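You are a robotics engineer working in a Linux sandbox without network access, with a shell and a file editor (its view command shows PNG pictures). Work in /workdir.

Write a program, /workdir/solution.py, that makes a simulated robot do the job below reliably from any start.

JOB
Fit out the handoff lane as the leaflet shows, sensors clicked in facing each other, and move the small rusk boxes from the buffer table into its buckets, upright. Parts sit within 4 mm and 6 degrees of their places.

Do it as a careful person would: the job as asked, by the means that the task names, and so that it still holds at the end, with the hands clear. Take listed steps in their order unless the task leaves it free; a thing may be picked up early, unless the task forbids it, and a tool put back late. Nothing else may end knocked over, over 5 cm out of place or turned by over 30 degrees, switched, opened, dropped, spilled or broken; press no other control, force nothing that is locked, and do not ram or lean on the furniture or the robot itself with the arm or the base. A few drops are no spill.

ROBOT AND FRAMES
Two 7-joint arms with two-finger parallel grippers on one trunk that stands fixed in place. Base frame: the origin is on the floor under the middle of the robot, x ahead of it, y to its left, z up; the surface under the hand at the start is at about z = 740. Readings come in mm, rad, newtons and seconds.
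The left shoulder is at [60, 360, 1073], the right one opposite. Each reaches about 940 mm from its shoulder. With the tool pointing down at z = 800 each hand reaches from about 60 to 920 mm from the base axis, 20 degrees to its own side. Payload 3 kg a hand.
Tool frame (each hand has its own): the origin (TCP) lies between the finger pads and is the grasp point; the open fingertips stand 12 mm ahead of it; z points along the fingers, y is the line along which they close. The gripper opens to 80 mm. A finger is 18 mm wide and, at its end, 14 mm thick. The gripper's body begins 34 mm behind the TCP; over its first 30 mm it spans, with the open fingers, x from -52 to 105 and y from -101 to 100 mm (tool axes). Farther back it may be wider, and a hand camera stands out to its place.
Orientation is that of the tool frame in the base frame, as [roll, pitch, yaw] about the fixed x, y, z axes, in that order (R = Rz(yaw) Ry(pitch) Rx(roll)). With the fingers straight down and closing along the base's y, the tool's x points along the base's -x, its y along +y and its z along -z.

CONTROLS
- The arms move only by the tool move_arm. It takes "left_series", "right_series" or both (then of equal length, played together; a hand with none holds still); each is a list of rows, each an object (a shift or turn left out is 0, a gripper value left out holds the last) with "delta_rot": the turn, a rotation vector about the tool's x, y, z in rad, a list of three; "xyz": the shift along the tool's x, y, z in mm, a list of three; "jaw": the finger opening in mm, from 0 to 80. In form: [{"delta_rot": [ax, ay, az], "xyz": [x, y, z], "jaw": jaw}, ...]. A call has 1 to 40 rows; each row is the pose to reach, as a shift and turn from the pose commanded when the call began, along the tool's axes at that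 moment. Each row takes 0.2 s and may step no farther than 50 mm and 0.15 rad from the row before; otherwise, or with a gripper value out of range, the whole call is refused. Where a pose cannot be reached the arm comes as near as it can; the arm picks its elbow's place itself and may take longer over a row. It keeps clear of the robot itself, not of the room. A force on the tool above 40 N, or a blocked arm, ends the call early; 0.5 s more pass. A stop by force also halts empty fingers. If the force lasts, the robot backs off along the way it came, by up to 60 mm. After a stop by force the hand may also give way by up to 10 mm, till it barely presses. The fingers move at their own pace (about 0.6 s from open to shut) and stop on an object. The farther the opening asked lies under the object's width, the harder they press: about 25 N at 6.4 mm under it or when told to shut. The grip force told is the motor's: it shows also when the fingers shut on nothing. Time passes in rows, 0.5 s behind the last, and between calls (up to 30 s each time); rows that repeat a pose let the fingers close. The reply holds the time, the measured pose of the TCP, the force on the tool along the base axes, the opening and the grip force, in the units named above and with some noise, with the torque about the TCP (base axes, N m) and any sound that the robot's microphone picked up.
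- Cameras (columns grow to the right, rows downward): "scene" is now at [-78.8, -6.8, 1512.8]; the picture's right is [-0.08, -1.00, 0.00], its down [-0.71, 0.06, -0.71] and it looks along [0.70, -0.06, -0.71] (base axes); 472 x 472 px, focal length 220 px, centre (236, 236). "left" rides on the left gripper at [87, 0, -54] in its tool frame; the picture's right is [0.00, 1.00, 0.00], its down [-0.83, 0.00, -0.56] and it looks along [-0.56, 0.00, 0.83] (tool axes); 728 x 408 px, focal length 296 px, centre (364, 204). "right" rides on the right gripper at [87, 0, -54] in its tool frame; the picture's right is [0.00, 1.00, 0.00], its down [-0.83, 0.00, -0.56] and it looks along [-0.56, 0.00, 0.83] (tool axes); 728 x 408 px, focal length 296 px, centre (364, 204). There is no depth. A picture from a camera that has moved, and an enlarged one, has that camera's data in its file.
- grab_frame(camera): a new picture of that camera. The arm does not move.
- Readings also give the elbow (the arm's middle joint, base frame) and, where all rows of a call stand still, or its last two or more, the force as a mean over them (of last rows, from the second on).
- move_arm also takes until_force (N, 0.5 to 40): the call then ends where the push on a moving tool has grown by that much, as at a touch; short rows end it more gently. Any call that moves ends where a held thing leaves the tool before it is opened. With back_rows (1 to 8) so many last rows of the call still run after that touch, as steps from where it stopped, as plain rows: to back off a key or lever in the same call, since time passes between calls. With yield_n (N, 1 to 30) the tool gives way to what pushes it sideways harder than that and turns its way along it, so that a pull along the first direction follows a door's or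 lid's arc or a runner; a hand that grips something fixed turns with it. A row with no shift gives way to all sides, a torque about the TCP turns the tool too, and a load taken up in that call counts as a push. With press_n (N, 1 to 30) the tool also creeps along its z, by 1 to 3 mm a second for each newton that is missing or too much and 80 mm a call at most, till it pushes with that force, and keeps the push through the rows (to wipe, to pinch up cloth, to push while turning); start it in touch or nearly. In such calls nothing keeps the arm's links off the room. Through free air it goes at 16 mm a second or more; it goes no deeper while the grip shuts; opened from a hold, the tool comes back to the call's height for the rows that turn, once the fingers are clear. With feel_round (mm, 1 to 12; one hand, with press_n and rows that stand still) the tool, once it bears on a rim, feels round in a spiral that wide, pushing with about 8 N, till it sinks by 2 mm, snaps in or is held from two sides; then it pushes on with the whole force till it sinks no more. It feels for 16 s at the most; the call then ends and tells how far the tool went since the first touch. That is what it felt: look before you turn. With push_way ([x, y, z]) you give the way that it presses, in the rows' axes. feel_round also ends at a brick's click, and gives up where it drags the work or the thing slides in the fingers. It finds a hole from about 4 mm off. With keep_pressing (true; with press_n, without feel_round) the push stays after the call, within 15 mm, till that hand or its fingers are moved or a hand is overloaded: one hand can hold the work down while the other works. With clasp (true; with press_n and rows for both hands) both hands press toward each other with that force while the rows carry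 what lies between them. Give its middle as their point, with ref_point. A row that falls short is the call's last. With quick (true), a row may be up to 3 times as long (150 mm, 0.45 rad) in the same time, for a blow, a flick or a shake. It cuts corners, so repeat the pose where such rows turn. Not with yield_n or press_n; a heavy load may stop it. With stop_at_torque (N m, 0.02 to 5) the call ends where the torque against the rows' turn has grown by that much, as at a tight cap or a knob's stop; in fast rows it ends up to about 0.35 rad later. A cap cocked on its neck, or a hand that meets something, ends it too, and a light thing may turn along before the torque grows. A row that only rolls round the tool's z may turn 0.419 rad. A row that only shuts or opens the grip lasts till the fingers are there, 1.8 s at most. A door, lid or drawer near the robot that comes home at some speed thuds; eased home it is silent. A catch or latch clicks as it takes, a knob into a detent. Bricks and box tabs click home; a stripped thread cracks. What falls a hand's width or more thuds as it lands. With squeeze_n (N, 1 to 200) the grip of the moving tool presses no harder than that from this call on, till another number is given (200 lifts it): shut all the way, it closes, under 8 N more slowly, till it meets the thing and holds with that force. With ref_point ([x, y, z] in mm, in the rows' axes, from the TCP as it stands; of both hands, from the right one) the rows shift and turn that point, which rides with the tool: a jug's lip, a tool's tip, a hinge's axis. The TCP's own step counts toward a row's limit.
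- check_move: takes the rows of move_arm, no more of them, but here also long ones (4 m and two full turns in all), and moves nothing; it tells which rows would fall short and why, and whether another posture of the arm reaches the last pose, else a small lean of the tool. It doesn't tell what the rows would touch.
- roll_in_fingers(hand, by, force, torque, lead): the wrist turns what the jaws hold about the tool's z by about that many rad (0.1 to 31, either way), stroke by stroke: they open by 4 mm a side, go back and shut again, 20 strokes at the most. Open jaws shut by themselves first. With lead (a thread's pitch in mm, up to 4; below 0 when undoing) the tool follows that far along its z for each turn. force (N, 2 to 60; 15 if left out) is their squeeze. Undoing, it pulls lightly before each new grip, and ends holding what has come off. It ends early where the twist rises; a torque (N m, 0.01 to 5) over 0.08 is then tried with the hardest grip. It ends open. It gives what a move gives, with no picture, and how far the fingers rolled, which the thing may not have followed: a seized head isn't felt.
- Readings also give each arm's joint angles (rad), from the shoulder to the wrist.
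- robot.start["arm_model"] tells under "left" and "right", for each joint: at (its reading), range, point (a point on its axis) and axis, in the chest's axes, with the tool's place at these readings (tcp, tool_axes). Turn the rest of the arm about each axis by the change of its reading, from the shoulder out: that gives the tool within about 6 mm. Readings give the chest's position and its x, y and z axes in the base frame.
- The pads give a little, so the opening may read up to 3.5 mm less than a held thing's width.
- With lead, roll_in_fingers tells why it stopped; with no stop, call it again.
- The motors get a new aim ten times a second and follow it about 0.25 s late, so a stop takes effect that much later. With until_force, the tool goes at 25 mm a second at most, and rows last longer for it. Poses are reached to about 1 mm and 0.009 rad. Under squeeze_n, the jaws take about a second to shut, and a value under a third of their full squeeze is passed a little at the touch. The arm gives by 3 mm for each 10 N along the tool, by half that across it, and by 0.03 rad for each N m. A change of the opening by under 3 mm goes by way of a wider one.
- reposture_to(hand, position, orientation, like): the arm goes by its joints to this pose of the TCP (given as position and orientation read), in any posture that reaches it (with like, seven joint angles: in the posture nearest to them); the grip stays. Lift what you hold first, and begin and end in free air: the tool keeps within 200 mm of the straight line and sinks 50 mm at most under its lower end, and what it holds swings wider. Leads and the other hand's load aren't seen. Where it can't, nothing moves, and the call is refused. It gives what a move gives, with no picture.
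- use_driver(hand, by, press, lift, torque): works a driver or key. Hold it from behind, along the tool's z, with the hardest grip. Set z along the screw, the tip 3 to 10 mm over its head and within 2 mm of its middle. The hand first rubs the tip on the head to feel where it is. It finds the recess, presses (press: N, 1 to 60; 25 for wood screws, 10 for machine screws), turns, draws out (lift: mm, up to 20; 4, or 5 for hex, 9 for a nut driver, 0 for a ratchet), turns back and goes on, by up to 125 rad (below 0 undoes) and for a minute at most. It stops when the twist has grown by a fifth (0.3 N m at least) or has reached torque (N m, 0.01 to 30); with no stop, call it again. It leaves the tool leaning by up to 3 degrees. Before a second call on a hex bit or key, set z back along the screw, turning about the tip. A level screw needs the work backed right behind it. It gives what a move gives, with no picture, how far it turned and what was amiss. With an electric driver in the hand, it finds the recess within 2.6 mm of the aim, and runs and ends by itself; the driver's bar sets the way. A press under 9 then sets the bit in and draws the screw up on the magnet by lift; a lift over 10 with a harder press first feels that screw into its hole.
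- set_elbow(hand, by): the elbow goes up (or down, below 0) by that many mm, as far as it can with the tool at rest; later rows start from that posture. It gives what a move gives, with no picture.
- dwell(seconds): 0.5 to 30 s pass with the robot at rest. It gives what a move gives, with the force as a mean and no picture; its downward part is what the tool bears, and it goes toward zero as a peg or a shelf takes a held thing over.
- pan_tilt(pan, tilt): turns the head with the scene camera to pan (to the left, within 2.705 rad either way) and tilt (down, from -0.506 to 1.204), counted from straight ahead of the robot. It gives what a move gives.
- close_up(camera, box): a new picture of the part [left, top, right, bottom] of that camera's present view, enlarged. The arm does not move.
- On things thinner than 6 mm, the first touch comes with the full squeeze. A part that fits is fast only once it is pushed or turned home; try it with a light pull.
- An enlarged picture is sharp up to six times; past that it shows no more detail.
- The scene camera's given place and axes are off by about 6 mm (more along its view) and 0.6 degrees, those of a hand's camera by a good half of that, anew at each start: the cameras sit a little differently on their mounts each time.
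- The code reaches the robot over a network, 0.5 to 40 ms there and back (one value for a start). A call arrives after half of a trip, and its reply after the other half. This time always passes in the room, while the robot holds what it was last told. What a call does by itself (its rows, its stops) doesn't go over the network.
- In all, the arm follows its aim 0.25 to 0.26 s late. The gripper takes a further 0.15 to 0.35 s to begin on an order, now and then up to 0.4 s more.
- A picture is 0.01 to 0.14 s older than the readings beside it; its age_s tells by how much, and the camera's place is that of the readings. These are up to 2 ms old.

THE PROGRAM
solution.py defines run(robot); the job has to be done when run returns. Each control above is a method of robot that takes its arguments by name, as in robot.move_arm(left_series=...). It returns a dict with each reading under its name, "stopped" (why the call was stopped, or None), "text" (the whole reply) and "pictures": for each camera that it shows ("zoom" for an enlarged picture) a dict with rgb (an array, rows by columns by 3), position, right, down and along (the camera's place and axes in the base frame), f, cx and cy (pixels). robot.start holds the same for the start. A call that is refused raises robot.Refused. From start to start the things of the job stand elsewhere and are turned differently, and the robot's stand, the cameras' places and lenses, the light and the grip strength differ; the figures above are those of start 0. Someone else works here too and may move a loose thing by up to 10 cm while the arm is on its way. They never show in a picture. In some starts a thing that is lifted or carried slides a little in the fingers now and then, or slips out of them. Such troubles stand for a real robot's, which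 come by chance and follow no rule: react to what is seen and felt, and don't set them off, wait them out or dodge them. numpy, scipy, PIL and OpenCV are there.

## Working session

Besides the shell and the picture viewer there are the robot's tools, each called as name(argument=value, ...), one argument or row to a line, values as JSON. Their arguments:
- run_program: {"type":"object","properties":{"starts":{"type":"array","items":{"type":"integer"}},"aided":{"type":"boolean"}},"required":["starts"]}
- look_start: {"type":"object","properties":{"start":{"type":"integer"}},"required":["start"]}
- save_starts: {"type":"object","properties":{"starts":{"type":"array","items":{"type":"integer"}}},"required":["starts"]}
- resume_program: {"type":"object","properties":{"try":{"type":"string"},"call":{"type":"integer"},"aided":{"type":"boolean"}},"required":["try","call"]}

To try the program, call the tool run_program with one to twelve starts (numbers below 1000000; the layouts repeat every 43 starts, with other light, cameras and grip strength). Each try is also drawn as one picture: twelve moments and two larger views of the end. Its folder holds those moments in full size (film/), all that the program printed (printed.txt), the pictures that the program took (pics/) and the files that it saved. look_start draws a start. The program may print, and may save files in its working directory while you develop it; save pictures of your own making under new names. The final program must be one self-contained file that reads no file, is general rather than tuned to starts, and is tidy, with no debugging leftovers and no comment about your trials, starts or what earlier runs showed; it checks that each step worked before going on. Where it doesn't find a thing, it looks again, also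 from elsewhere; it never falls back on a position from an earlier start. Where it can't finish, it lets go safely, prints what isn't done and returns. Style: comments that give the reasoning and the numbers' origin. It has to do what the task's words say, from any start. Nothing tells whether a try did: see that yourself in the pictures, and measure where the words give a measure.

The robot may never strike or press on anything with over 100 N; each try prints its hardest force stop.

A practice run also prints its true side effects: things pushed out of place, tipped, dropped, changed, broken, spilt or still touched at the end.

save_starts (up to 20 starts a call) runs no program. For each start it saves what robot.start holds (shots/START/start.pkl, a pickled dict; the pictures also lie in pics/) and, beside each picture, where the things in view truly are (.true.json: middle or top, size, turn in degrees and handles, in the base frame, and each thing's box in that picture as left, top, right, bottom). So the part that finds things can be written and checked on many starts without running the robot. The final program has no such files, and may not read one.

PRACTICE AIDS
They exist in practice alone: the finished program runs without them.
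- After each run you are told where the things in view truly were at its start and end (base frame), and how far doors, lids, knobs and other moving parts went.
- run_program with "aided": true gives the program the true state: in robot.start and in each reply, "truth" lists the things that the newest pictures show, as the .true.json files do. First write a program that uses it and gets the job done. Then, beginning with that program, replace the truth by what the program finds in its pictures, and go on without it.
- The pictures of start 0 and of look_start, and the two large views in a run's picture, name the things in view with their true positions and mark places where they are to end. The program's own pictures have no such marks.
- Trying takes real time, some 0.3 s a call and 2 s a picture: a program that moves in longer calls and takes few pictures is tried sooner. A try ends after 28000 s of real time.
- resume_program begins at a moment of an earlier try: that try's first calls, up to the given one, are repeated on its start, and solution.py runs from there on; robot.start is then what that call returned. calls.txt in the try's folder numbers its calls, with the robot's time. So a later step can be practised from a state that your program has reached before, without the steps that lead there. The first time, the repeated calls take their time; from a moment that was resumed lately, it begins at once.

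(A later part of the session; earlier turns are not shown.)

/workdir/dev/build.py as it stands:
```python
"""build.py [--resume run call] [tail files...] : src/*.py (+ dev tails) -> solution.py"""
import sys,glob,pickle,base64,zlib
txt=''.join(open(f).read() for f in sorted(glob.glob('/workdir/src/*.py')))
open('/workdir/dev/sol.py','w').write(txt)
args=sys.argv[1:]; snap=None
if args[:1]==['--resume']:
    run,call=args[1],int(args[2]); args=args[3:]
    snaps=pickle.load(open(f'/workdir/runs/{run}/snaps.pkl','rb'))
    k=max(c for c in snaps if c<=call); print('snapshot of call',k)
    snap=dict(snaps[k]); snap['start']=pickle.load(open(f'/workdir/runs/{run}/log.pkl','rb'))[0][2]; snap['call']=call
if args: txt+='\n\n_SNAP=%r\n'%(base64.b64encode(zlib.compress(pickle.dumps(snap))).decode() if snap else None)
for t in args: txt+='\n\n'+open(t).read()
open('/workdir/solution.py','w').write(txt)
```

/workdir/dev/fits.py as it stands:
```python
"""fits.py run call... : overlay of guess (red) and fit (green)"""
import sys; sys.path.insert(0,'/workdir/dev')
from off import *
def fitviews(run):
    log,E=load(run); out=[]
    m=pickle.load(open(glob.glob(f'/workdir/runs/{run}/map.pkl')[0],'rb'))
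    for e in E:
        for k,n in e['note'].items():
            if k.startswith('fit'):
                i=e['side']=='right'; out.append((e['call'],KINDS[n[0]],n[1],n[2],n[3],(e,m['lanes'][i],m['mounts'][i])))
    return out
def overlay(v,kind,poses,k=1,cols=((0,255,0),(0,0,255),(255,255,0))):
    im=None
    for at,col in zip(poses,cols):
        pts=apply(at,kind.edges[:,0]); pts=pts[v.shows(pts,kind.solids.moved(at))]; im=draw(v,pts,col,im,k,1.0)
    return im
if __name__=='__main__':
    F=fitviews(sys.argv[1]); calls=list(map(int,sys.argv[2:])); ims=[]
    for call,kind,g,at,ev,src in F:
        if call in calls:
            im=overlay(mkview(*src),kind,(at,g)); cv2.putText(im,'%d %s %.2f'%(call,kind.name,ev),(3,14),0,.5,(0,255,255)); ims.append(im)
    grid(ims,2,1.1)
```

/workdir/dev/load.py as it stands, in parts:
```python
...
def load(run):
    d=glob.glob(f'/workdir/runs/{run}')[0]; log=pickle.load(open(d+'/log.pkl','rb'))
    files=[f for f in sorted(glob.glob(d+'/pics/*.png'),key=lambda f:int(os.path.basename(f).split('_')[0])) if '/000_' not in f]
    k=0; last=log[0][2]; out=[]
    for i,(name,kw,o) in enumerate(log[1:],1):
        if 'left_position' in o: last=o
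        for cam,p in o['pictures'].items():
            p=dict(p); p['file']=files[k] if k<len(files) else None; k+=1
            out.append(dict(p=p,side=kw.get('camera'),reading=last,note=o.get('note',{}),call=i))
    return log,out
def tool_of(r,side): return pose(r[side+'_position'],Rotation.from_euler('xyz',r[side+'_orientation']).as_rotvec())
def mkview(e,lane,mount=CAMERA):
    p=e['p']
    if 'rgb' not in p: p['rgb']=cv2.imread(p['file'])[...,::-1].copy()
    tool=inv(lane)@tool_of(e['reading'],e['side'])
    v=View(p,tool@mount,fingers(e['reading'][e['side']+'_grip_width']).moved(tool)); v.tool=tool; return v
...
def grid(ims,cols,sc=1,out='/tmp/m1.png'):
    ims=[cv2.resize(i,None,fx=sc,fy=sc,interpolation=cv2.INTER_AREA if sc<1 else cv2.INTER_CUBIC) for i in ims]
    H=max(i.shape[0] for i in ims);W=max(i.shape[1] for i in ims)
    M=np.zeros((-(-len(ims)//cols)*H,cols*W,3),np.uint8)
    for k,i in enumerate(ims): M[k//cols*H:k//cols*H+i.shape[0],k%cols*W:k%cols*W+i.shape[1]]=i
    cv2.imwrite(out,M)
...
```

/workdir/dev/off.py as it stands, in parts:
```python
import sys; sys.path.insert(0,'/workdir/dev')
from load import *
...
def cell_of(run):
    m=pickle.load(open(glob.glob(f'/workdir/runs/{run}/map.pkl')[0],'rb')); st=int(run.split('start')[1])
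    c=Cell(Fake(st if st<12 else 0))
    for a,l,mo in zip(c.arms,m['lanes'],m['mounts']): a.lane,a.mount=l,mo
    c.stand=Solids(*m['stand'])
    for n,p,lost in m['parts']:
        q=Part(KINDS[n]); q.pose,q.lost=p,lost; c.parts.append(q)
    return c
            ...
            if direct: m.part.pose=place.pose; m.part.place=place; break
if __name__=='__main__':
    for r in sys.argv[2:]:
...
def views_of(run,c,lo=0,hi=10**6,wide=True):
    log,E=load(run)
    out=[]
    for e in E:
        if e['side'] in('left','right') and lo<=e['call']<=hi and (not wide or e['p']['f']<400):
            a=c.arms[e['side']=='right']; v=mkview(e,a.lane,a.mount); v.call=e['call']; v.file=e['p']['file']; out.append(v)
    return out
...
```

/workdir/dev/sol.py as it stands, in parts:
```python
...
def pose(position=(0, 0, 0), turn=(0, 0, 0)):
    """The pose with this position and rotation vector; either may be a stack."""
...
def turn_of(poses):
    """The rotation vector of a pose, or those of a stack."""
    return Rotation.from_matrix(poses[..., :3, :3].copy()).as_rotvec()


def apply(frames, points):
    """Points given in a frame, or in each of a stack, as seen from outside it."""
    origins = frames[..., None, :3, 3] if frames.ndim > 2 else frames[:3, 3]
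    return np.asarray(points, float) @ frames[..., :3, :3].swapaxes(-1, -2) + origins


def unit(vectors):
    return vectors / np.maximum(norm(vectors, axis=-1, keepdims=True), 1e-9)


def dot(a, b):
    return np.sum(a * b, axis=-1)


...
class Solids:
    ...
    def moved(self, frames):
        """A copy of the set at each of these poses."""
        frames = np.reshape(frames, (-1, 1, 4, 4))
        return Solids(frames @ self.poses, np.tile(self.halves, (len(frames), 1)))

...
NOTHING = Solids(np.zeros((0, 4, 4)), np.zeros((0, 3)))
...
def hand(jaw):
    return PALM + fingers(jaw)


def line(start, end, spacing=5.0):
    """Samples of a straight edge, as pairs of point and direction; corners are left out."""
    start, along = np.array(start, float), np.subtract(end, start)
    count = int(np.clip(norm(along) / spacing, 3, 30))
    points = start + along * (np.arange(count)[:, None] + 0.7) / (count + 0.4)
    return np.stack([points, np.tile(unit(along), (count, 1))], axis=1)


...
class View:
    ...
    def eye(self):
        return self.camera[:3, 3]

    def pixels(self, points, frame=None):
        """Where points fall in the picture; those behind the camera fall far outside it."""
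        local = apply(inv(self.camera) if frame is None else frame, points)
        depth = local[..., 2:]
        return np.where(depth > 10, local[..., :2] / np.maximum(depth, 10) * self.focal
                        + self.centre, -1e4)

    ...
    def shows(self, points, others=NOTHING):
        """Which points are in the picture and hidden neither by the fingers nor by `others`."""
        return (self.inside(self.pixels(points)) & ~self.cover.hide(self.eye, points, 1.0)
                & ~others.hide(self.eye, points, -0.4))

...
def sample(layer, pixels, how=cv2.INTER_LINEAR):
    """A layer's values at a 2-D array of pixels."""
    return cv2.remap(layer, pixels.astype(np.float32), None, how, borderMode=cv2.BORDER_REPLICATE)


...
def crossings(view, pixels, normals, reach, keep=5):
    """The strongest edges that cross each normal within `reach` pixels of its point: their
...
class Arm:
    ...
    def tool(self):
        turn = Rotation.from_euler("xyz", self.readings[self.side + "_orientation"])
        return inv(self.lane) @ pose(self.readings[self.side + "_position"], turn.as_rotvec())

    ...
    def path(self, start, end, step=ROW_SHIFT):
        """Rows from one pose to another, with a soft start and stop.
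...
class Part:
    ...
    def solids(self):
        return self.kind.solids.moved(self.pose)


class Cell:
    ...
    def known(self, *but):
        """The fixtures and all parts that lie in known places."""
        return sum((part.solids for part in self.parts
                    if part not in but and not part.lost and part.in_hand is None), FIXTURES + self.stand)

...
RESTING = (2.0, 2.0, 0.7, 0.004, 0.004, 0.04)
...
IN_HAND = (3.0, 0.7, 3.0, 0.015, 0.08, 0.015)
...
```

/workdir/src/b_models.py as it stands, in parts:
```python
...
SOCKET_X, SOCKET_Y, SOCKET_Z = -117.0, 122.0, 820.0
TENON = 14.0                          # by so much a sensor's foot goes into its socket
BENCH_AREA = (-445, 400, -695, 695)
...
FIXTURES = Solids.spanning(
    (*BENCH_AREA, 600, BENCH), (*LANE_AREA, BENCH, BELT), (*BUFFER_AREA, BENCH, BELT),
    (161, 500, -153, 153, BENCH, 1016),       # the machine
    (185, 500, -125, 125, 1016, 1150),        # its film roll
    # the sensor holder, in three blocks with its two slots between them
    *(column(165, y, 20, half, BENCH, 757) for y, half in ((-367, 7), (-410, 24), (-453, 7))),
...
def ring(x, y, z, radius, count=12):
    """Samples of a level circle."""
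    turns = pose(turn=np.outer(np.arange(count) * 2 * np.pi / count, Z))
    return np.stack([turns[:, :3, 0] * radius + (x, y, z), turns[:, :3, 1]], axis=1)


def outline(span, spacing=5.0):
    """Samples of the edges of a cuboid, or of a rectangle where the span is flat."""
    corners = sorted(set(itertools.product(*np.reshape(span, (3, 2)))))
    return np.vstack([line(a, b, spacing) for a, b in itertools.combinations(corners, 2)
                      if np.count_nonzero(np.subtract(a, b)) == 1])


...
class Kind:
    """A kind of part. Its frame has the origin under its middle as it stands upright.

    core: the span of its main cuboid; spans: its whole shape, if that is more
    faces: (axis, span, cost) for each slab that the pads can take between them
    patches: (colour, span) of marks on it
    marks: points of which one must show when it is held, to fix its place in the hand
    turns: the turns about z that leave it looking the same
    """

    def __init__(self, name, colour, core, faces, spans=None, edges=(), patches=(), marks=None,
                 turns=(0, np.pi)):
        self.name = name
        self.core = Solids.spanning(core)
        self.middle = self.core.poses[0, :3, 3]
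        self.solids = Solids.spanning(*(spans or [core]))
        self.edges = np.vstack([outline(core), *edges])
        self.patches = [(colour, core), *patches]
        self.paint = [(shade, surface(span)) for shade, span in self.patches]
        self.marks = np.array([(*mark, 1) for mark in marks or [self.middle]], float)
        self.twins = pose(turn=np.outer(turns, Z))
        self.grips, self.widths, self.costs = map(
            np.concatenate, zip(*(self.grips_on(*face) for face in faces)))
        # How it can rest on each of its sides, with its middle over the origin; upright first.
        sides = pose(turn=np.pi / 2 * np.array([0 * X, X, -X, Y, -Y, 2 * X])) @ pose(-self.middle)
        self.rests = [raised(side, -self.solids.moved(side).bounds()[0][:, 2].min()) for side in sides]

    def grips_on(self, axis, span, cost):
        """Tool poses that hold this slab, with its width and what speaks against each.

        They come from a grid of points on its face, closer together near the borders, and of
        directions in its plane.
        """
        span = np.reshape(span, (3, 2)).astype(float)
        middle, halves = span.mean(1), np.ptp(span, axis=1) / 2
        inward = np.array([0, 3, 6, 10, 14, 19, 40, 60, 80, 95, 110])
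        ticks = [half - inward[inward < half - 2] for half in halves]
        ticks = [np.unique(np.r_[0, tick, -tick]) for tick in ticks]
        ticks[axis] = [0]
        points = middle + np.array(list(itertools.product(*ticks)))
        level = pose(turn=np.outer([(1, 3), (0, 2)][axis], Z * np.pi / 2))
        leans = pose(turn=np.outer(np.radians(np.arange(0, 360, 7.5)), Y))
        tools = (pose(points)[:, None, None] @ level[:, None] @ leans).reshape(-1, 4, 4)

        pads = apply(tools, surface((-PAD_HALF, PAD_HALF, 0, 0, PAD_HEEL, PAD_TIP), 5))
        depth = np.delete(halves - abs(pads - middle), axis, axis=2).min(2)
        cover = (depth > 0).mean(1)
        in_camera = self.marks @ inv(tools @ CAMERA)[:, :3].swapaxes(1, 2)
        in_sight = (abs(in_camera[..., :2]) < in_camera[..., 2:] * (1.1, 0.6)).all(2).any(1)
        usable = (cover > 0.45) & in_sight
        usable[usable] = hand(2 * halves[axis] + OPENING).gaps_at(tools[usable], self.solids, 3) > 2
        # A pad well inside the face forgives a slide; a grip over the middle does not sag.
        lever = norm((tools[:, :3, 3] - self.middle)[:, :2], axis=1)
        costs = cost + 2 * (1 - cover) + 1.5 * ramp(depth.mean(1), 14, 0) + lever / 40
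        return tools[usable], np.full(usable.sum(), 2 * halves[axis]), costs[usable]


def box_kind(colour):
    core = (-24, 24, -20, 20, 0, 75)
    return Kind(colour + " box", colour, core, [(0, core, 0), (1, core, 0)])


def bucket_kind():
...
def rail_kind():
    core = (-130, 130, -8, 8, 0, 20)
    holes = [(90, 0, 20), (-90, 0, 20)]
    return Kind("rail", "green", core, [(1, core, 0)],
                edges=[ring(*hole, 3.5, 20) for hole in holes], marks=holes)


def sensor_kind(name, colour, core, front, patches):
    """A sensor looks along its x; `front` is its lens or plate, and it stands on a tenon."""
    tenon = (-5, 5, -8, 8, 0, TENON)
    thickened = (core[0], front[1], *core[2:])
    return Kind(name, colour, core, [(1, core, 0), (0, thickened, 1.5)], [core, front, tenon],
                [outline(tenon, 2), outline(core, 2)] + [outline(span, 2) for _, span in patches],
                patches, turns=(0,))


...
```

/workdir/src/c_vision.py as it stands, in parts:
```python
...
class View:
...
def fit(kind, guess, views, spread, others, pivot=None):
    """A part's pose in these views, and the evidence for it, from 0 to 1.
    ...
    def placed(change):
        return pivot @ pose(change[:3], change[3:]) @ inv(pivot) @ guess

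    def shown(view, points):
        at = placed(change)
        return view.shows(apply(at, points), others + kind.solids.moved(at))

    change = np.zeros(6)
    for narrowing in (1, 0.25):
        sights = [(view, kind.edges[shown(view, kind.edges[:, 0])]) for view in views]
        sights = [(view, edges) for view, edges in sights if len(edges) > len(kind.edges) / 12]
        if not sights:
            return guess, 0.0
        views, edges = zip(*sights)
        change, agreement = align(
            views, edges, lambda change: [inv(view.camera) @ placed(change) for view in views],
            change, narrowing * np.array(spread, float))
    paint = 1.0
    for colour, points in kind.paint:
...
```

View /tmp/m1.png

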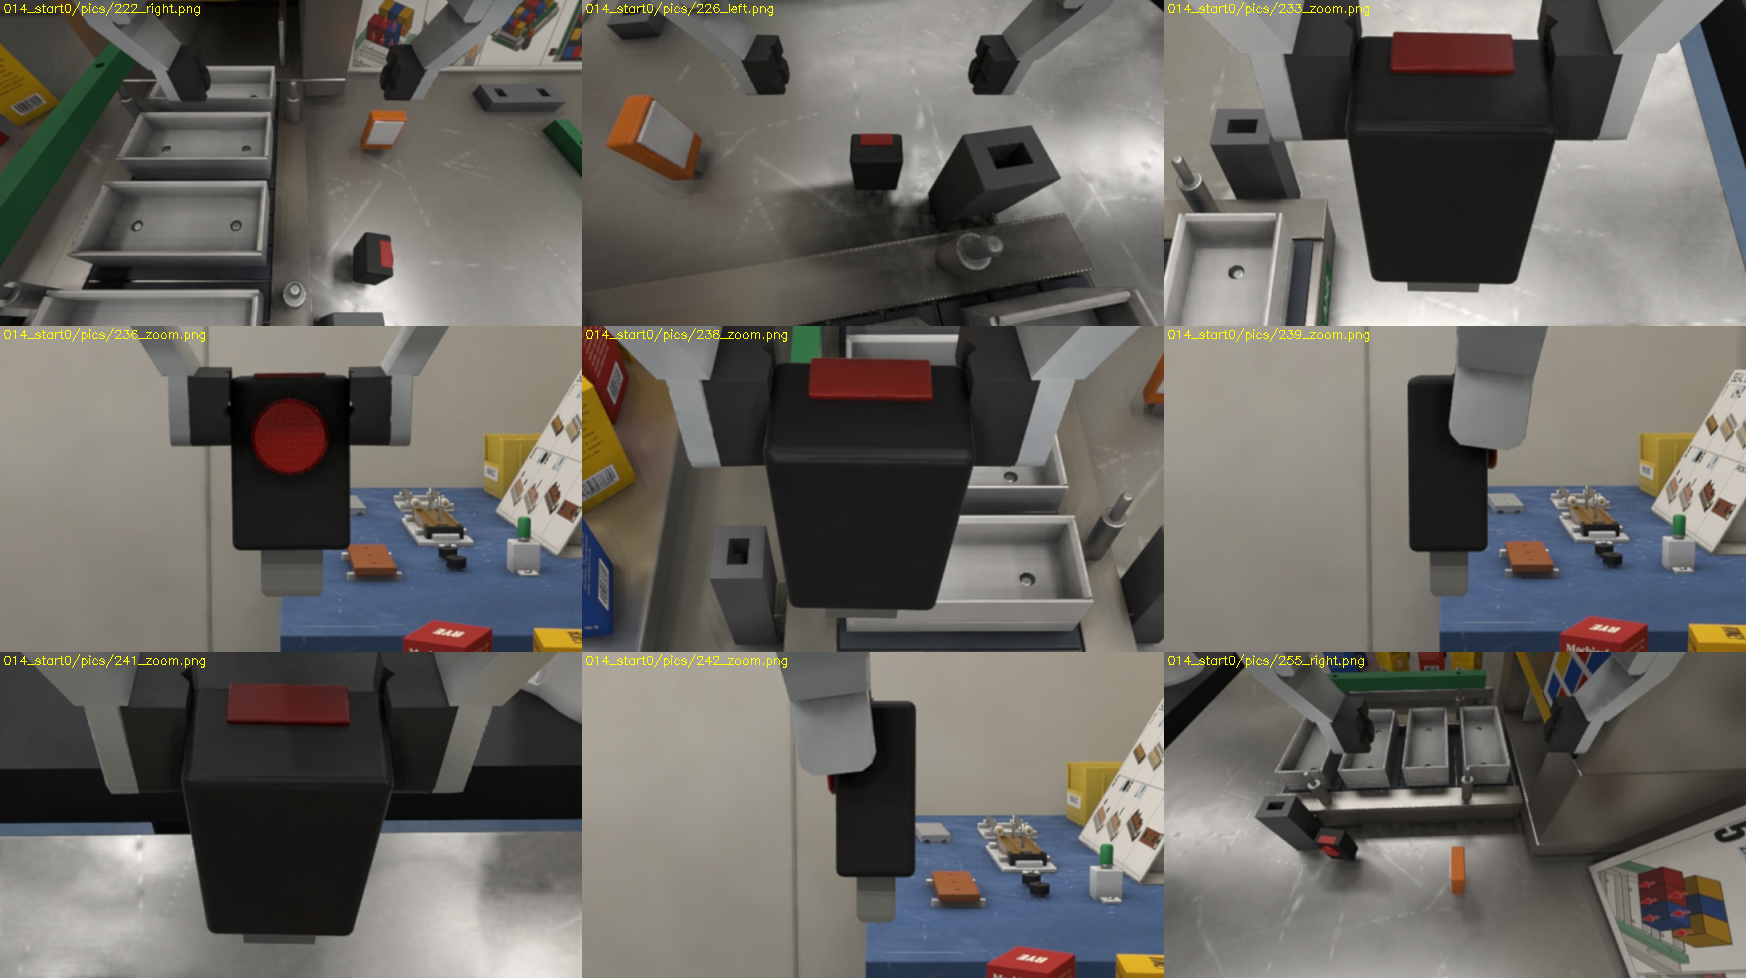

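View /workdir/runs/014_start0/film.png

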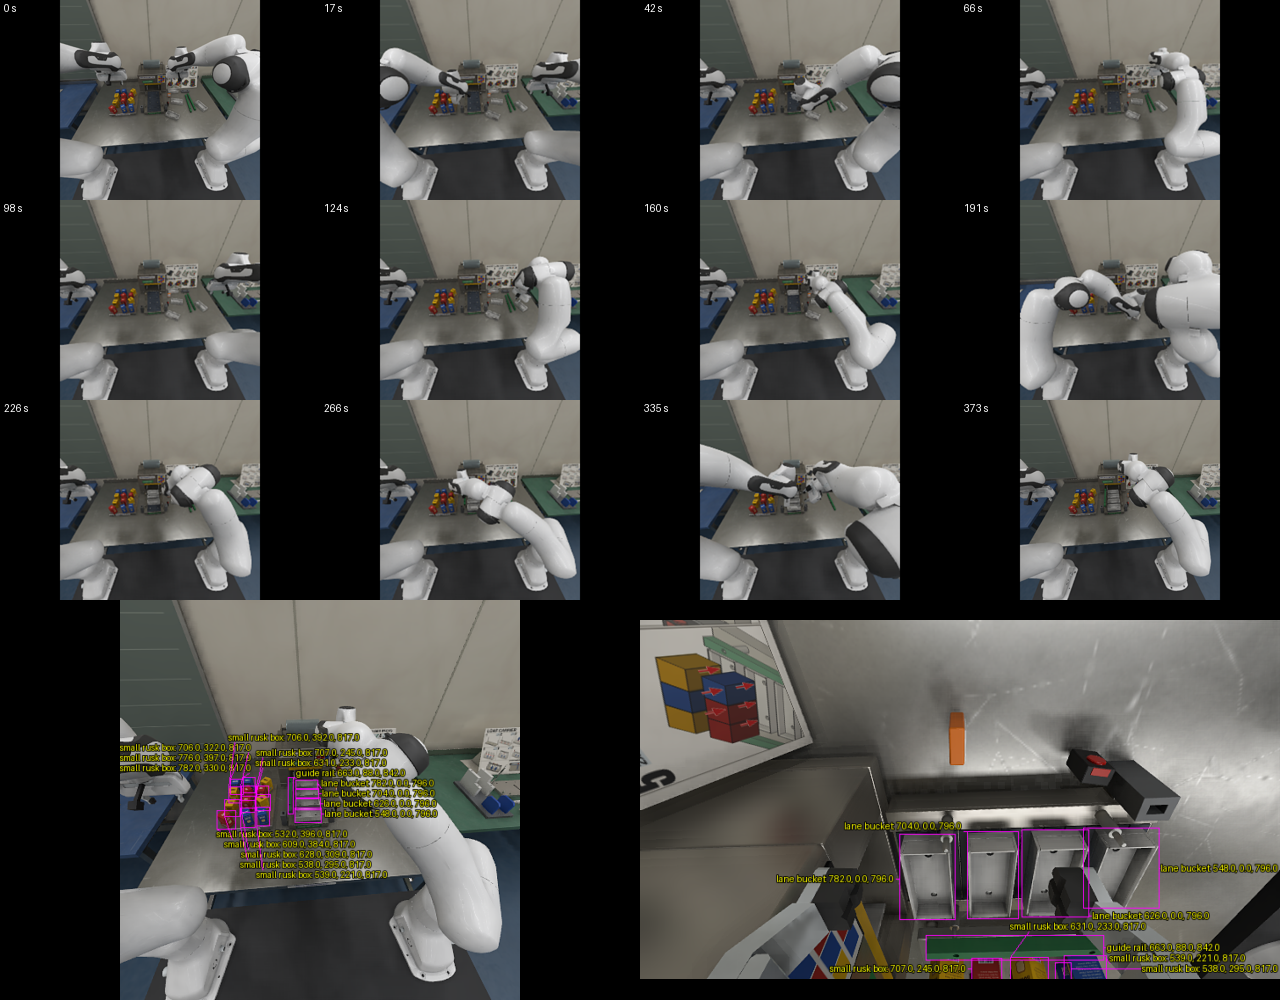

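```bash
cd /workdir && ls runs/014_start0/ runs/014_start0/pics | head -120 | tr '\n' ' '; diff <(head -192 runs/013_start0/calls.txt) <(head -192 runs/014_start0/calls.txt) | head -30; sed -n 170,200p runs/014_start0/calls.txt
```

```text
runs/014_start0/: calls.txt film film.png log.pkl map.pkl pics printed.txt snaps.pkl solution.py  runs/014_start0/pics: 222_right.json 222_right.png 226_left.json 226_left.png 233_zoom.json 233_zoom.png 236_zoom.json 236_zoom.png 238_zoom.json 238_zoom.png 239_zoom.json 239_zoom.png 241_zoom.json 241_zoom.png 242_zoom.json 242_zoom.png 255_right.json 255_right.png 4c4
< 4 8.1 s move_arm
---
> 4 8.0 s move_arm
10c10
< 10 11.1 s close_up
---
> 10 11.0 s close_up
12,13c12,13
< 12 13.5 s grab_frame
< 13 13.6 s close_up
---
> 12 13.4 s grab_frame
> 13 13.5 s close_up
15c15
< 15 16.8 s grab_frame
---
> 15 16.7 s grab_frame
19,20c19,20
< 19 22.5 s close_up
< 20 25.1 s move_arm
---
> 19 22.4 s close_up
> 20 25.0 s move_arm
22,25c22,25
< 22 25.2 s close_up
< 23 30.6 s move_arm
< 24 34.4 s move_arm
< 25 34.4 s grab_frame
---
170 279.7 s move_arm
171 280.6 s move_arm
172 282.8 s move_arm
173 282.8 s grab_frame
174 287.0 s move_arm
175 287.1 s grab_frame
176 289.1 s move_arm
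177 291.3 s move_arm
178 292.4 s move_arm
179 293.8 s move_arm
180 295.2 s move_arm
181 298.1 s move_arm
182 298.1 s close_up
183 299.7 s move_arm
184 300.8 s move_arm
185 303.4 s move_arm
186 304.7 s move_arm
187 306.1 s move_arm
188 307.0 s move_arm
189 308.8 s move_arm
190 308.8 s grab_frame
191 312.9 s move_arm
192 317.4 s move_arm
193 317.5 s grab_frame
194 319.1 s move_arm
195 322.1 s move_arm
196 323.8 s move_arm
197 325.1 s move_arm
198 327.1 s move_arm
199 329.6 s move_arm
200 329.6 s close_up
```

```bash
cd /workdir && cat > dev/m9.py <<'EOF'
import sys; sys.path.insert(0,'/workdir/dev')
from off import *
run='014_start0'; c=cell_of(run); log,E=load(run)
V=[]
for e in E:
    if 'held' in e['note']:
        a=c.arms[e['side']=='right']; v=mkview(e,a.lane,a.mount)
        side,name,ih=e['note']['held']; h=c.arms[side=='right']
        v.hand=inv(h.lane)@tool_of(e['reading'],side); v.ih=ih; v.side=e['side']; V.append(v)
def rect(v,at,axis,off,ur,vr,k=14):
    us=np.arange(ur[0],ur[1],1/k); vs=np.arange(vr[1],vr[0],-1/k); U,W=np.meshgrid(us,vs)
    P=np.zeros(U.shape+(3,)); o=[i for i in range(3) if i!=axis]; P[...,axis]=off; P[...,o[0]]=U; P[...,o[1]]=W
    im=sample(v.rgb,v.pixels(apply(at,P.reshape(-1,3))).reshape(U.shape+(2,)),cv2.INTER_CUBIC)
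    im=(255*(np.clip(im,0,255)/255)**0.6).astype(np.uint8)[...,::-1].copy()
    for u in range(int(ur[0]),int(ur[1])+1):
        x=int(round((u-ur[0])*k)); cv2.line(im,(x,0),(x,12 if u%5 else 25),(0,255,255),1)
        if u%5==0: cv2.putText(im,str(u),(x-8,38),0,.4,(0,255,255)); im[::6,min(x,im.shape[1]-1)]=(0,255,0)
    for w in range(int(vr[0]),int(vr[1])+1):
        y=int(round((vr[1]-w)*k)); cv2.line(im,(0,y),(12 if w%5 else 25,y),(0,255,255),1)
        if w%5==0: cv2.putText(im,str(w),(28,y+4),0,.4,(0,255,255)); im[min(y,im.shape[0]-1),::6]=(0,255,0)
    return im
if __name__=='__main__':
    S=[v for v in V if v.side=='right']
    grid([rect(S[0],S[0].hand@S[0].ih,0,9,(-21,21),(-5,65)),rect(S[1],S[1].hand@S[1].ih,1,-14,(-21,21),(-5,65)),rect(S[2],S[2].hand@S[2].ih,1,14,(-21,21),(-5,65))],3)
    for v in S: print(apply(inv(v.hand@v.ih),v.eye))
EOF
python dev/m9.py
```

```text
[253.04  -1.01  61.83]
[  -1.38 -252.92   61.33]
[ -0.26 252.91  61.08]
```

View /tmp/m1.png

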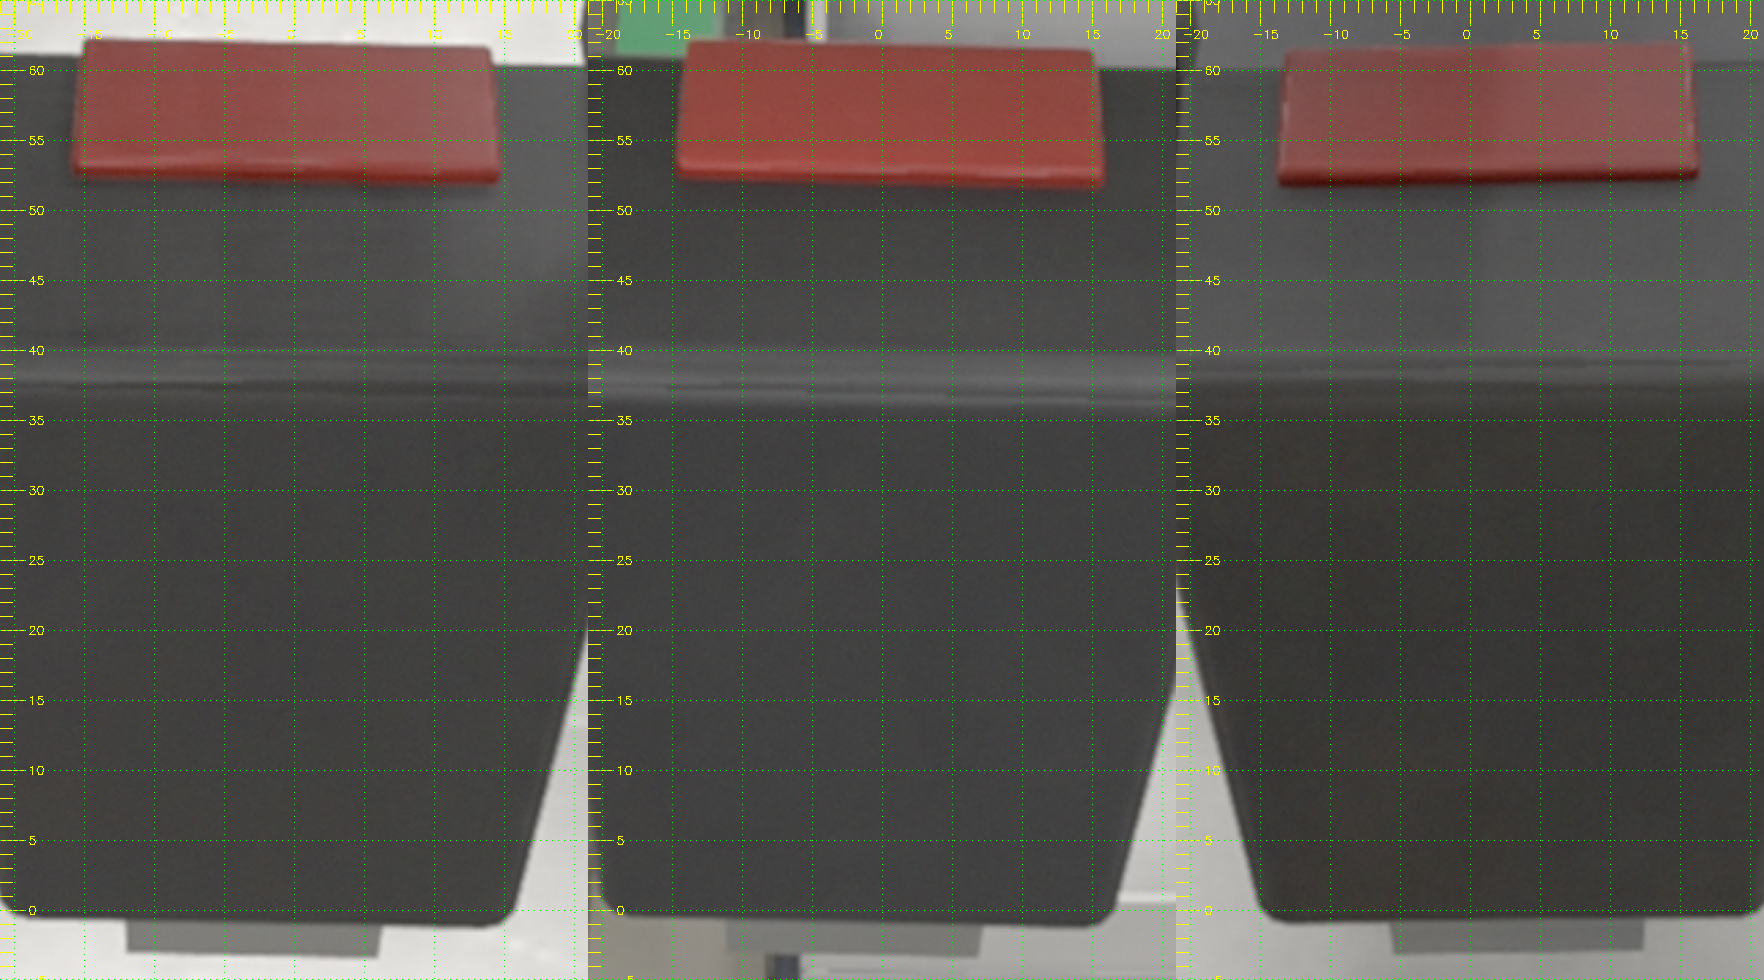

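```bash
cd /workdir && python - <<'EOF'
s=open('dev/load.py').read()
s=s.replace("    k=0; last=log[0][2]; out=[]","    k=max(0,len(files)-sum(len(o['pictures']) for _,_,o in log[1:])); last=log[0][2]; out=[]")
open('dev/load.py','w').write(s)
EOF
python dev/m9.py
```

```text
[253.04  -1.01  61.83]
[  -1.38 -252.92   61.33]
[ -0.26 252.91  61.08]
```

View /tmp/m1.png

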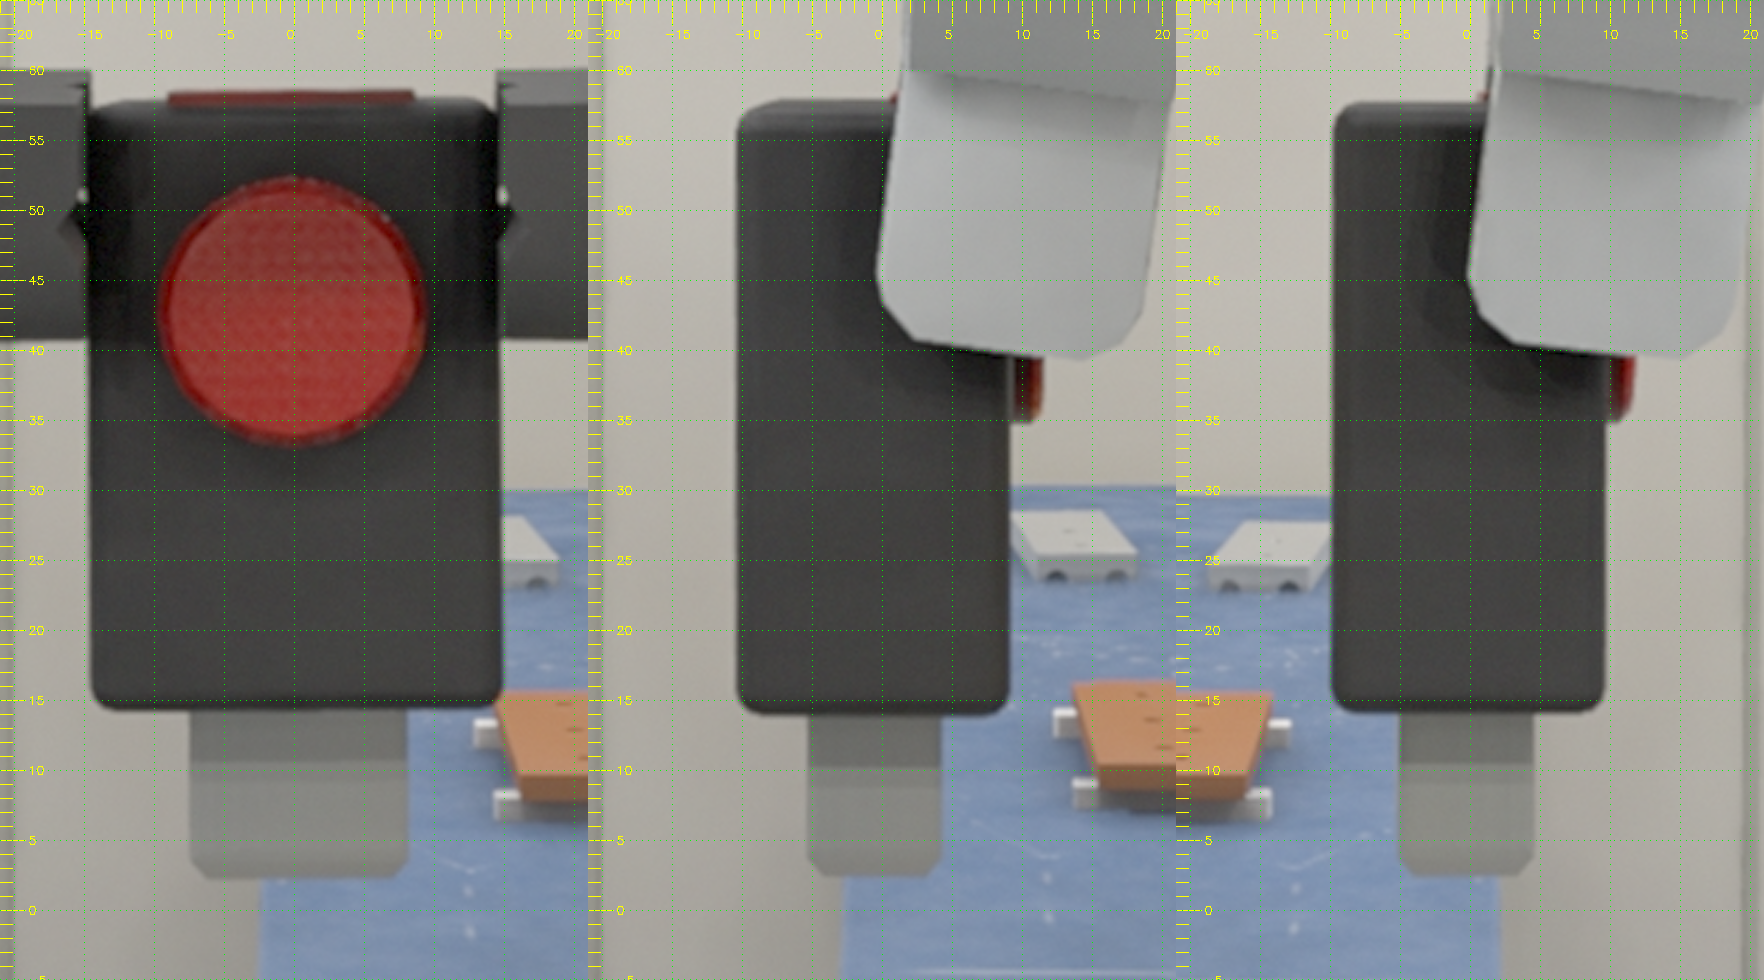

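```bash
cd /workdir && cat > dev/m10.py <<'EOF'
import sys; sys.path.insert(0,'/workdir/dev')
from off import *
from scipy.optimize import least_squares
def rounded(span,r,eye,n=12):
    """silhouette-aware samples (point,dir,visible) of a rounded cuboid"""
    span=np.reshape(span,(3,2)).astype(float); mid=span.mean(1); h=np.ptp(span,axis=1)/2-r; out=[]
    for k in range(3):
        o=[i for i in range(3) if i!=k]
        for a,b in itertools.product((-1,1),repeat=2):
            c=np.tile(mid,(n,1)); c[:,k]+=np.linspace(-.9,.9,n)*h[k]; c[:,o[0]]+=a*h[o[0]]; c[:,o[1]]+=b*h[o[1]]
            d=np.eye(3)[k]; bul=(a*np.eye(3)[o[0]]+b*np.eye(3)[o[1]])/2**.5
            s=unit(np.cross(d,c-eye)); s*=np.sign(s@bul)[:,None]
            sil=s@bul>0.707
            front=((eye-c)@bul>0)&~sil
            out.append((c+r*np.where(sil[:,None],s,bul),np.tile(d,(n,1)),sil*1+front*2))
    return [np.concatenate(x) for x in zip(*out)]
def flat(span,n=8):
    (x0,x1),(y0,y1),(z0,z1)=np.reshape(span,(3,2)); t=np.linspace(.1,.9,n)[:,None]
    C=np.array([(x0,y0,z0),(x1,y0,z0),(x1,y1,z0),(x0,y1,z0)] if z0==z1 else [(x0,y0,z0),(x0,y1,z0),(x0,y1,z1),(x0,y0,z1)])
    return np.vstack([a+(b-a)*t for a,b in zip(C,np.roll(C,-1,0))]),np.vstack([np.tile(unit(b-a),(n,1)) for a,b in zip(C,np.roll(C,-1,0))])
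def model(name,d,eye):
    if name=='eye':
        hx,hy,z0,z1,r,m0,m1,my,mz=d
        P,D,T=rounded((-hx,hx,-hy,hy,z0,z1),r,eye); p,q=flat((m0,m1,-my,my,mz,mz))
        return np.vstack([P,p]),np.vstack([D,q]),np.r_[T,np.full(len(p),1 if eye[2]>mz+20 else 0)]
    hx,hy,z0,z1,r,px,py,p0,p1=d
    P,D,T=rounded((-hx,hx,-hy,hy,z0,z1),r,eye); p,q=flat((px,px,-py,py,p0,p1))
    return np.vstack([P,p]),np.vstack([D,q]),np.r_[T,np.full(len(p),1 if eye[0]>px+30 else 0)]
def bundle(name,d0,groups,free,fixz=True,iters=5,reach=(2.0,1.2,0.8,0.6,0.6)):
    # groups: list of (pose, views, others)
    d=np.array(d0,float); X6=np.zeros((len(groups),6)); free=np.array(free)
    for it in range(iters):
        obs=[]
        for g,(at,views,others) in enumerate(groups):
            for v in views:
                A=getattr(v,'hand',np.eye(4))@at@pose(X6[g,:3],X6[g,3:]); eye=apply(inv(A),v.eye); P,D,T=model(name,d,eye)
                W=apply(A,P); ok=(T==1)&v.shows(W,others)
                if ok.sum()<5: continue
                u=v.pixels(W[ok]); n=unit(v.pixels(apply(A,P[ok]+.1*D[ok]))-u)[:,::-1]*(1,-1)
                sc=v.focal/norm(eye-(0,0,35)); R=max(2,reach[it]*sc)
                m,w=crossings(v,u,n,R); w=w/(1+(m/R)**2); j=w.argmax(1); m=m[np.arange(len(m)),j]; w=w.max(1)
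                obs.append((g,v,ok,u+m[:,None]*n,n,w*(w>.3)/max(0.5,0.15*sc)))
        def res(x):
            dd=d.copy(); dd[free]=x[:len(free)]; Xs=x[len(free):].reshape(-1,6); out=[]
            for g,v,ok,t,n,w in obs:
                A=getattr(v,'hand',np.eye(4))@groups[g][0]@pose(Xs[g,:3],Xs[g,3:]); P,_,_=model(name,dd,apply(inv(A),v.eye))
                out.append(dot(v.pixels(apply(A,P[ok]))-t,n)*w)
            out.append((Xs/((3,3,.05,.0005,.0005,.05) if fixz else (3,3,3,.05,.05,.05))).ravel()); out.append((dd-d0)/1.5)
            return np.concatenate(out)
        s=least_squares(res,np.r_[d[free],X6.ravel()],loss='cauchy',max_nfev=12); d[free]=s.x[:len(free)]; X6=s.x[len(free):].reshape(-1,6)
        print(it,d,'rms',np.sqrt(np.mean(s.fun**2)).round(2),len(s.fun))
    return d,X6
if __name__=='__main__':
    import m9
    print('held'); d,X6=bundle('eye',[9.8,14.7,14.2,57.5,1.5,1,9,8.8,58.3],[(m9.V[0].ih,m9.V,NOTHING)],[0,1,3,4,5,6,7,8],False); print(X6[:,:3],X6[:,3:]*1e3)
    for name,d0 in (('eye',[9.8,14.7,13,56.5,1.5,1,9,8.8,57.3]),('reflector',[6,18,13,63,1.5,7.2,15,23,59])):
        groups=[]
        for run in ['011_start0','011_start1','011_start2','011_start3','012_start5','012_start6','012_start7']:
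            c=cell_of(run); p=[q for q in c.parts if q.kind.name==name][0]
            V=[v for v in views_of(run,c,50,wide=False) if v.shows(apply(p.pose,p.kind.middle)[None],c.known(p))[0] and norm(v.eye-p.pose[:3,3])<400]
            at=p.pose.copy(); at[2,3]=740; at[:3,:3]=pose(turn=Z*turn_of(at)[2])[:3,:3]
            groups.append((at,V,c.known(p)))
        print(name,[len(g[1]) for g in groups]); d,X6=bundle(name,d0,groups,range(9),iters=4); print(X6[:,:2].T)
EOF
time python dev/m10.py
```

```text
held
0 [ 9.81 14.79 14.2  57.89  1.58  1.82  9.74  8.99 58.07] rms 1.65 501
1 [ 9.82 14.8  14.2  57.84  1.56  1.65  9.54  8.96 58.23] rms 1.19 504
2 [ 9.82 14.82 14.2  57.86  1.64  1.25  9.09  8.91 58.6 ] rms 0.82 504
3 [ 9.82 14.82 14.2  57.85  1.67  1.12  8.95  8.89 58.73] rms 0.65 504
4 [ 9.83 14.82 14.2  57.84  1.69  1.01  8.82  8.88 58.84] rms 0.65 504
[[-0.11  0.37 -0.25]] [[  4.18  -4.47 -26.58]]
eye [3, 2, 4, 2, 1, 3, 2]
0 [ 9.83 14.94 12.99 56.5   1.47  1.    9.03  8.91 57.3 ] rms 1.51 1778
1 [ 9.83 14.93 12.98 56.52  1.47  0.98  9.    8.95 57.39] rms 1.61 1777
2 [ 9.92 14.93 13.22 57.26  2.02  0.9   8.94  8.94 57.77] rms 0.8 1778
3 [ 9.92 14.93 13.22 57.26  2.02  0.9   8.94  8.94 57.77] rms 0.79 1802
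[[ 0.63 -0.02 -0.84  0.03  0.62  1.13 -0.69]
 [-0.08  0.24  0.03 -0.29  0.44 -0.03 -0.04]]
reflector [2, 3, 4, 3, 2, 3, 2]
0 [ 6.56 17.92 13.03 63.07  1.51  7.24 15.15 23.16 58.96] rms 0.88 1517
1 [ 6.81 17.93 12.95 63.34  2.08  7.74 15.11 24.13 59.98] rms 0.98 1516
2 [ 6.83 17.93 12.91 63.31  2.12  7.88 15.1  24.36 60.17] rms 1.0 1516
3 [ 6.83 17.93 12.9  63.3   2.12  7.88 15.1  24.36 60.18] rms 1.0 1517
[[-0.11 -0.14  0.38 -0.63 -0.83 -0.24 -0.55]
 [-0.1   0.04  0.13  0.05 -0.04 -0.01  0.03]]
real	3m34.840s
user	3m35.818s
sys	0m1.005s
```

```bash
cd /workdir && python - <<'EOF'
import re
s=open('src/b_models.py').read()
s=s.replace("TENON = 14.0 ","TENON = 13.0 ")
old=s[s.index("def sensor_kind"):]
new='''def sensor_kind(name, colour, core, front, patches, edges):
    """A sensor looks along its x; `front` is its lens or plate, and it stands on a tenon."""
    tenon = (-5, 5, -8, 8, 0, TENON)
    thickened = (core[0], front[1], *core[2:])
    return Kind(name, colour, core, [(1, core, 0), (0, thickened, 1.5)], [core, front, tenon],
                [outline(tenon[:4] + (0.5, TENON), 2), *edges], patches, turns=(0,), rounding=2.0)


BOXES = {colour: box_kind(colour) for colour in ("red", "yellow", "blue")}
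BUCKET, RAIL = bucket_kind(), rail_kind()
LAMP, PLATE = (1, 9, -9, 9, 57.8, 57.8), (7.9, 7.9, -15, 15, 24, 60)
EYE = sensor_kind("eye", "black", (-10, 10, -15, 15, TENON, 57), (10, 11.5, -9, 9, 33, 51),
                  [("red", LAMP), ("red", (11.5, 11.5, -6, 6, 36, 48))],
                  [outline(LAMP, 2), ring(0, 42, 11.5, 9.6, 20)[..., [2, 0, 1]]])
REFLECTOR = sensor_kind("reflector", "orange", (-7, 7, -18, 18, TENON, 63), (7,) + PLATE[1:],
                        [("grey", PLATE)], [outline(PLATE, 2)])
'''
s=s.replace(old,new)
s=s.replace('''    turns: the turns about z that leave it looking the same
''','''    turns: the turns about z that leave it looking the same
    rounding: the radius of its core's edges
''')
s=s.replace("turns=(0, np.pi)):","turns=(0, np.pi), rounding=0.0):")
s=s.replace('''        self.edges = np.vstack([outline(core), *edges])
''','''        own = outline(core, 2 if rounding else 5)
        self.edges = np.vstack([own, *edges])
        self.radii = rounding * (np.arange(len(self.edges)) < len(own))
''')
s=s.replace('''    def grips_on(self''','''    def edges_from(self, eye, among):
        """Those of the chosen edges that show from this point, and where. A rounded edge shows
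        only where the line of sight grazes it."""
        points, along, radii = self.edges[among, 0], self.edges[among, 1], self.radii[among, None]
        outward = np.sign(points - self.middle) * (1 - abs(along))
        across = unit(np.cross(along, points - eye))
        side = dot(across, outward)[:, None]
        points = points + radii * (np.sign(side) * across - outward)
        return np.stack([points, along], axis=1)[((radii == 0) | (abs(side) >= 1))[:, 0]]

    def grips_on(self''')
open('src/b_models.py','w').write(s)
s=open('src/c_vision.py').read()
s=s.replace('''        sights = [(view, kind.edges[shown(view, kind.edges[:, 0])]) for view in views]
''','''        sights = [(view, kind.edges_from(apply(inv(placed(change)), view.eye), shown(view, kind.edges[:, 0])))
                  for view in views]
''')
open('src/c_vision.py','w').write(s)
s=open('dev/fits.py').read()
s=s.replace("pts=apply(at,kind.edges[:,0]); pts=pts[v.shows(pts,kind.solids.moved(at))]; im=","pts=apply(at,kind.edges_from(apply(inv(at),v.eye),v.shows(apply(at,kind.edges[:,0]),kind.solids.moved(at)))[:,0]); im=")
open('dev/fits.py','w').write(s)
EOF
python dev/build.py && cat > dev/m11.py <<'EOF'
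import sys; sys.path.insert(0,'/workdir/dev')
from fits import *
F=fitviews('013_start0'); c=cell_of('013_start0'); ims=[]
for call,kind,g,at,ev,src in F:
    if kind is EYE and call>150:
        v=mkview(*src)
        if call==193:
            at,ev=fit(kind,g,[v],RESTING,FIXTURES); stand=at; print(call,at[:3,3],turn_of(at),ev)
            log,_=load('013_start0'); ih=inv(inv(c.left.lane)@tool_of(log[196][2],'left'))@stand
        else:
            at,ev=fit(kind,v.tool@ih,[v],IN_HAND,FIXTURES,v.tool); d=inv(v.tool)@at@inv(ih); print(call,d[:3,3],turn_of(d)*1e3,ev,'foot',(inv(v.tool)@at)[:3,3]-ih[:3,3])
        ims.append(overlay(v,kind,(at,)))
import m9
for v in m9.V:
    if v.side=='left':
        at,ev=fit(EYE,v.hand@v.ih,[v],IN_HAND,FIXTURES,v.tool); d=inv(v.hand@v.ih)@at; print(d[:3,3],turn_of(d)*1e3,ev)
ims.append(overlay(m9.V[1],EYE,(m9.V[1].hand@m9.V[1].ih@d,)));ims.append(overlay(m9.V[3],EYE,(m9.V[3].hand@m9.V[3].ih@d,)))
grid(ims,2,1.0)
EOF
python dev/m11.py
```

```text
193 [ -62.22 -149.39  739.55] [ 0.    0.   -1.73] 0.7602705
201 [ 0.1   0.28 -0.11] [-1.82 -2.45 -0.55] 0.84125525 foot [-0.03  0.37 -0.11]
207 [-0.05  0.27 -0.03] [-2.51  3.85 -0.69] 0.84850556 foot [ 0.16  0.4  -0.04]
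215 [ 0.16  0.28 -0.22] [ 3.41 10.16  0.87] 0.85469615 foot [ 0.71  0.1  -0.24]
[0.67 0.46 0.15] [ 5.43 -7.43 -4.73] 0.8461714
[0.68 0.41 0.18] [ 4.69 -8.92 -3.97] 0.835012
[0.53 0.44 0.47] [ 4.93 -7.22 -4.68] 0.8383676
```

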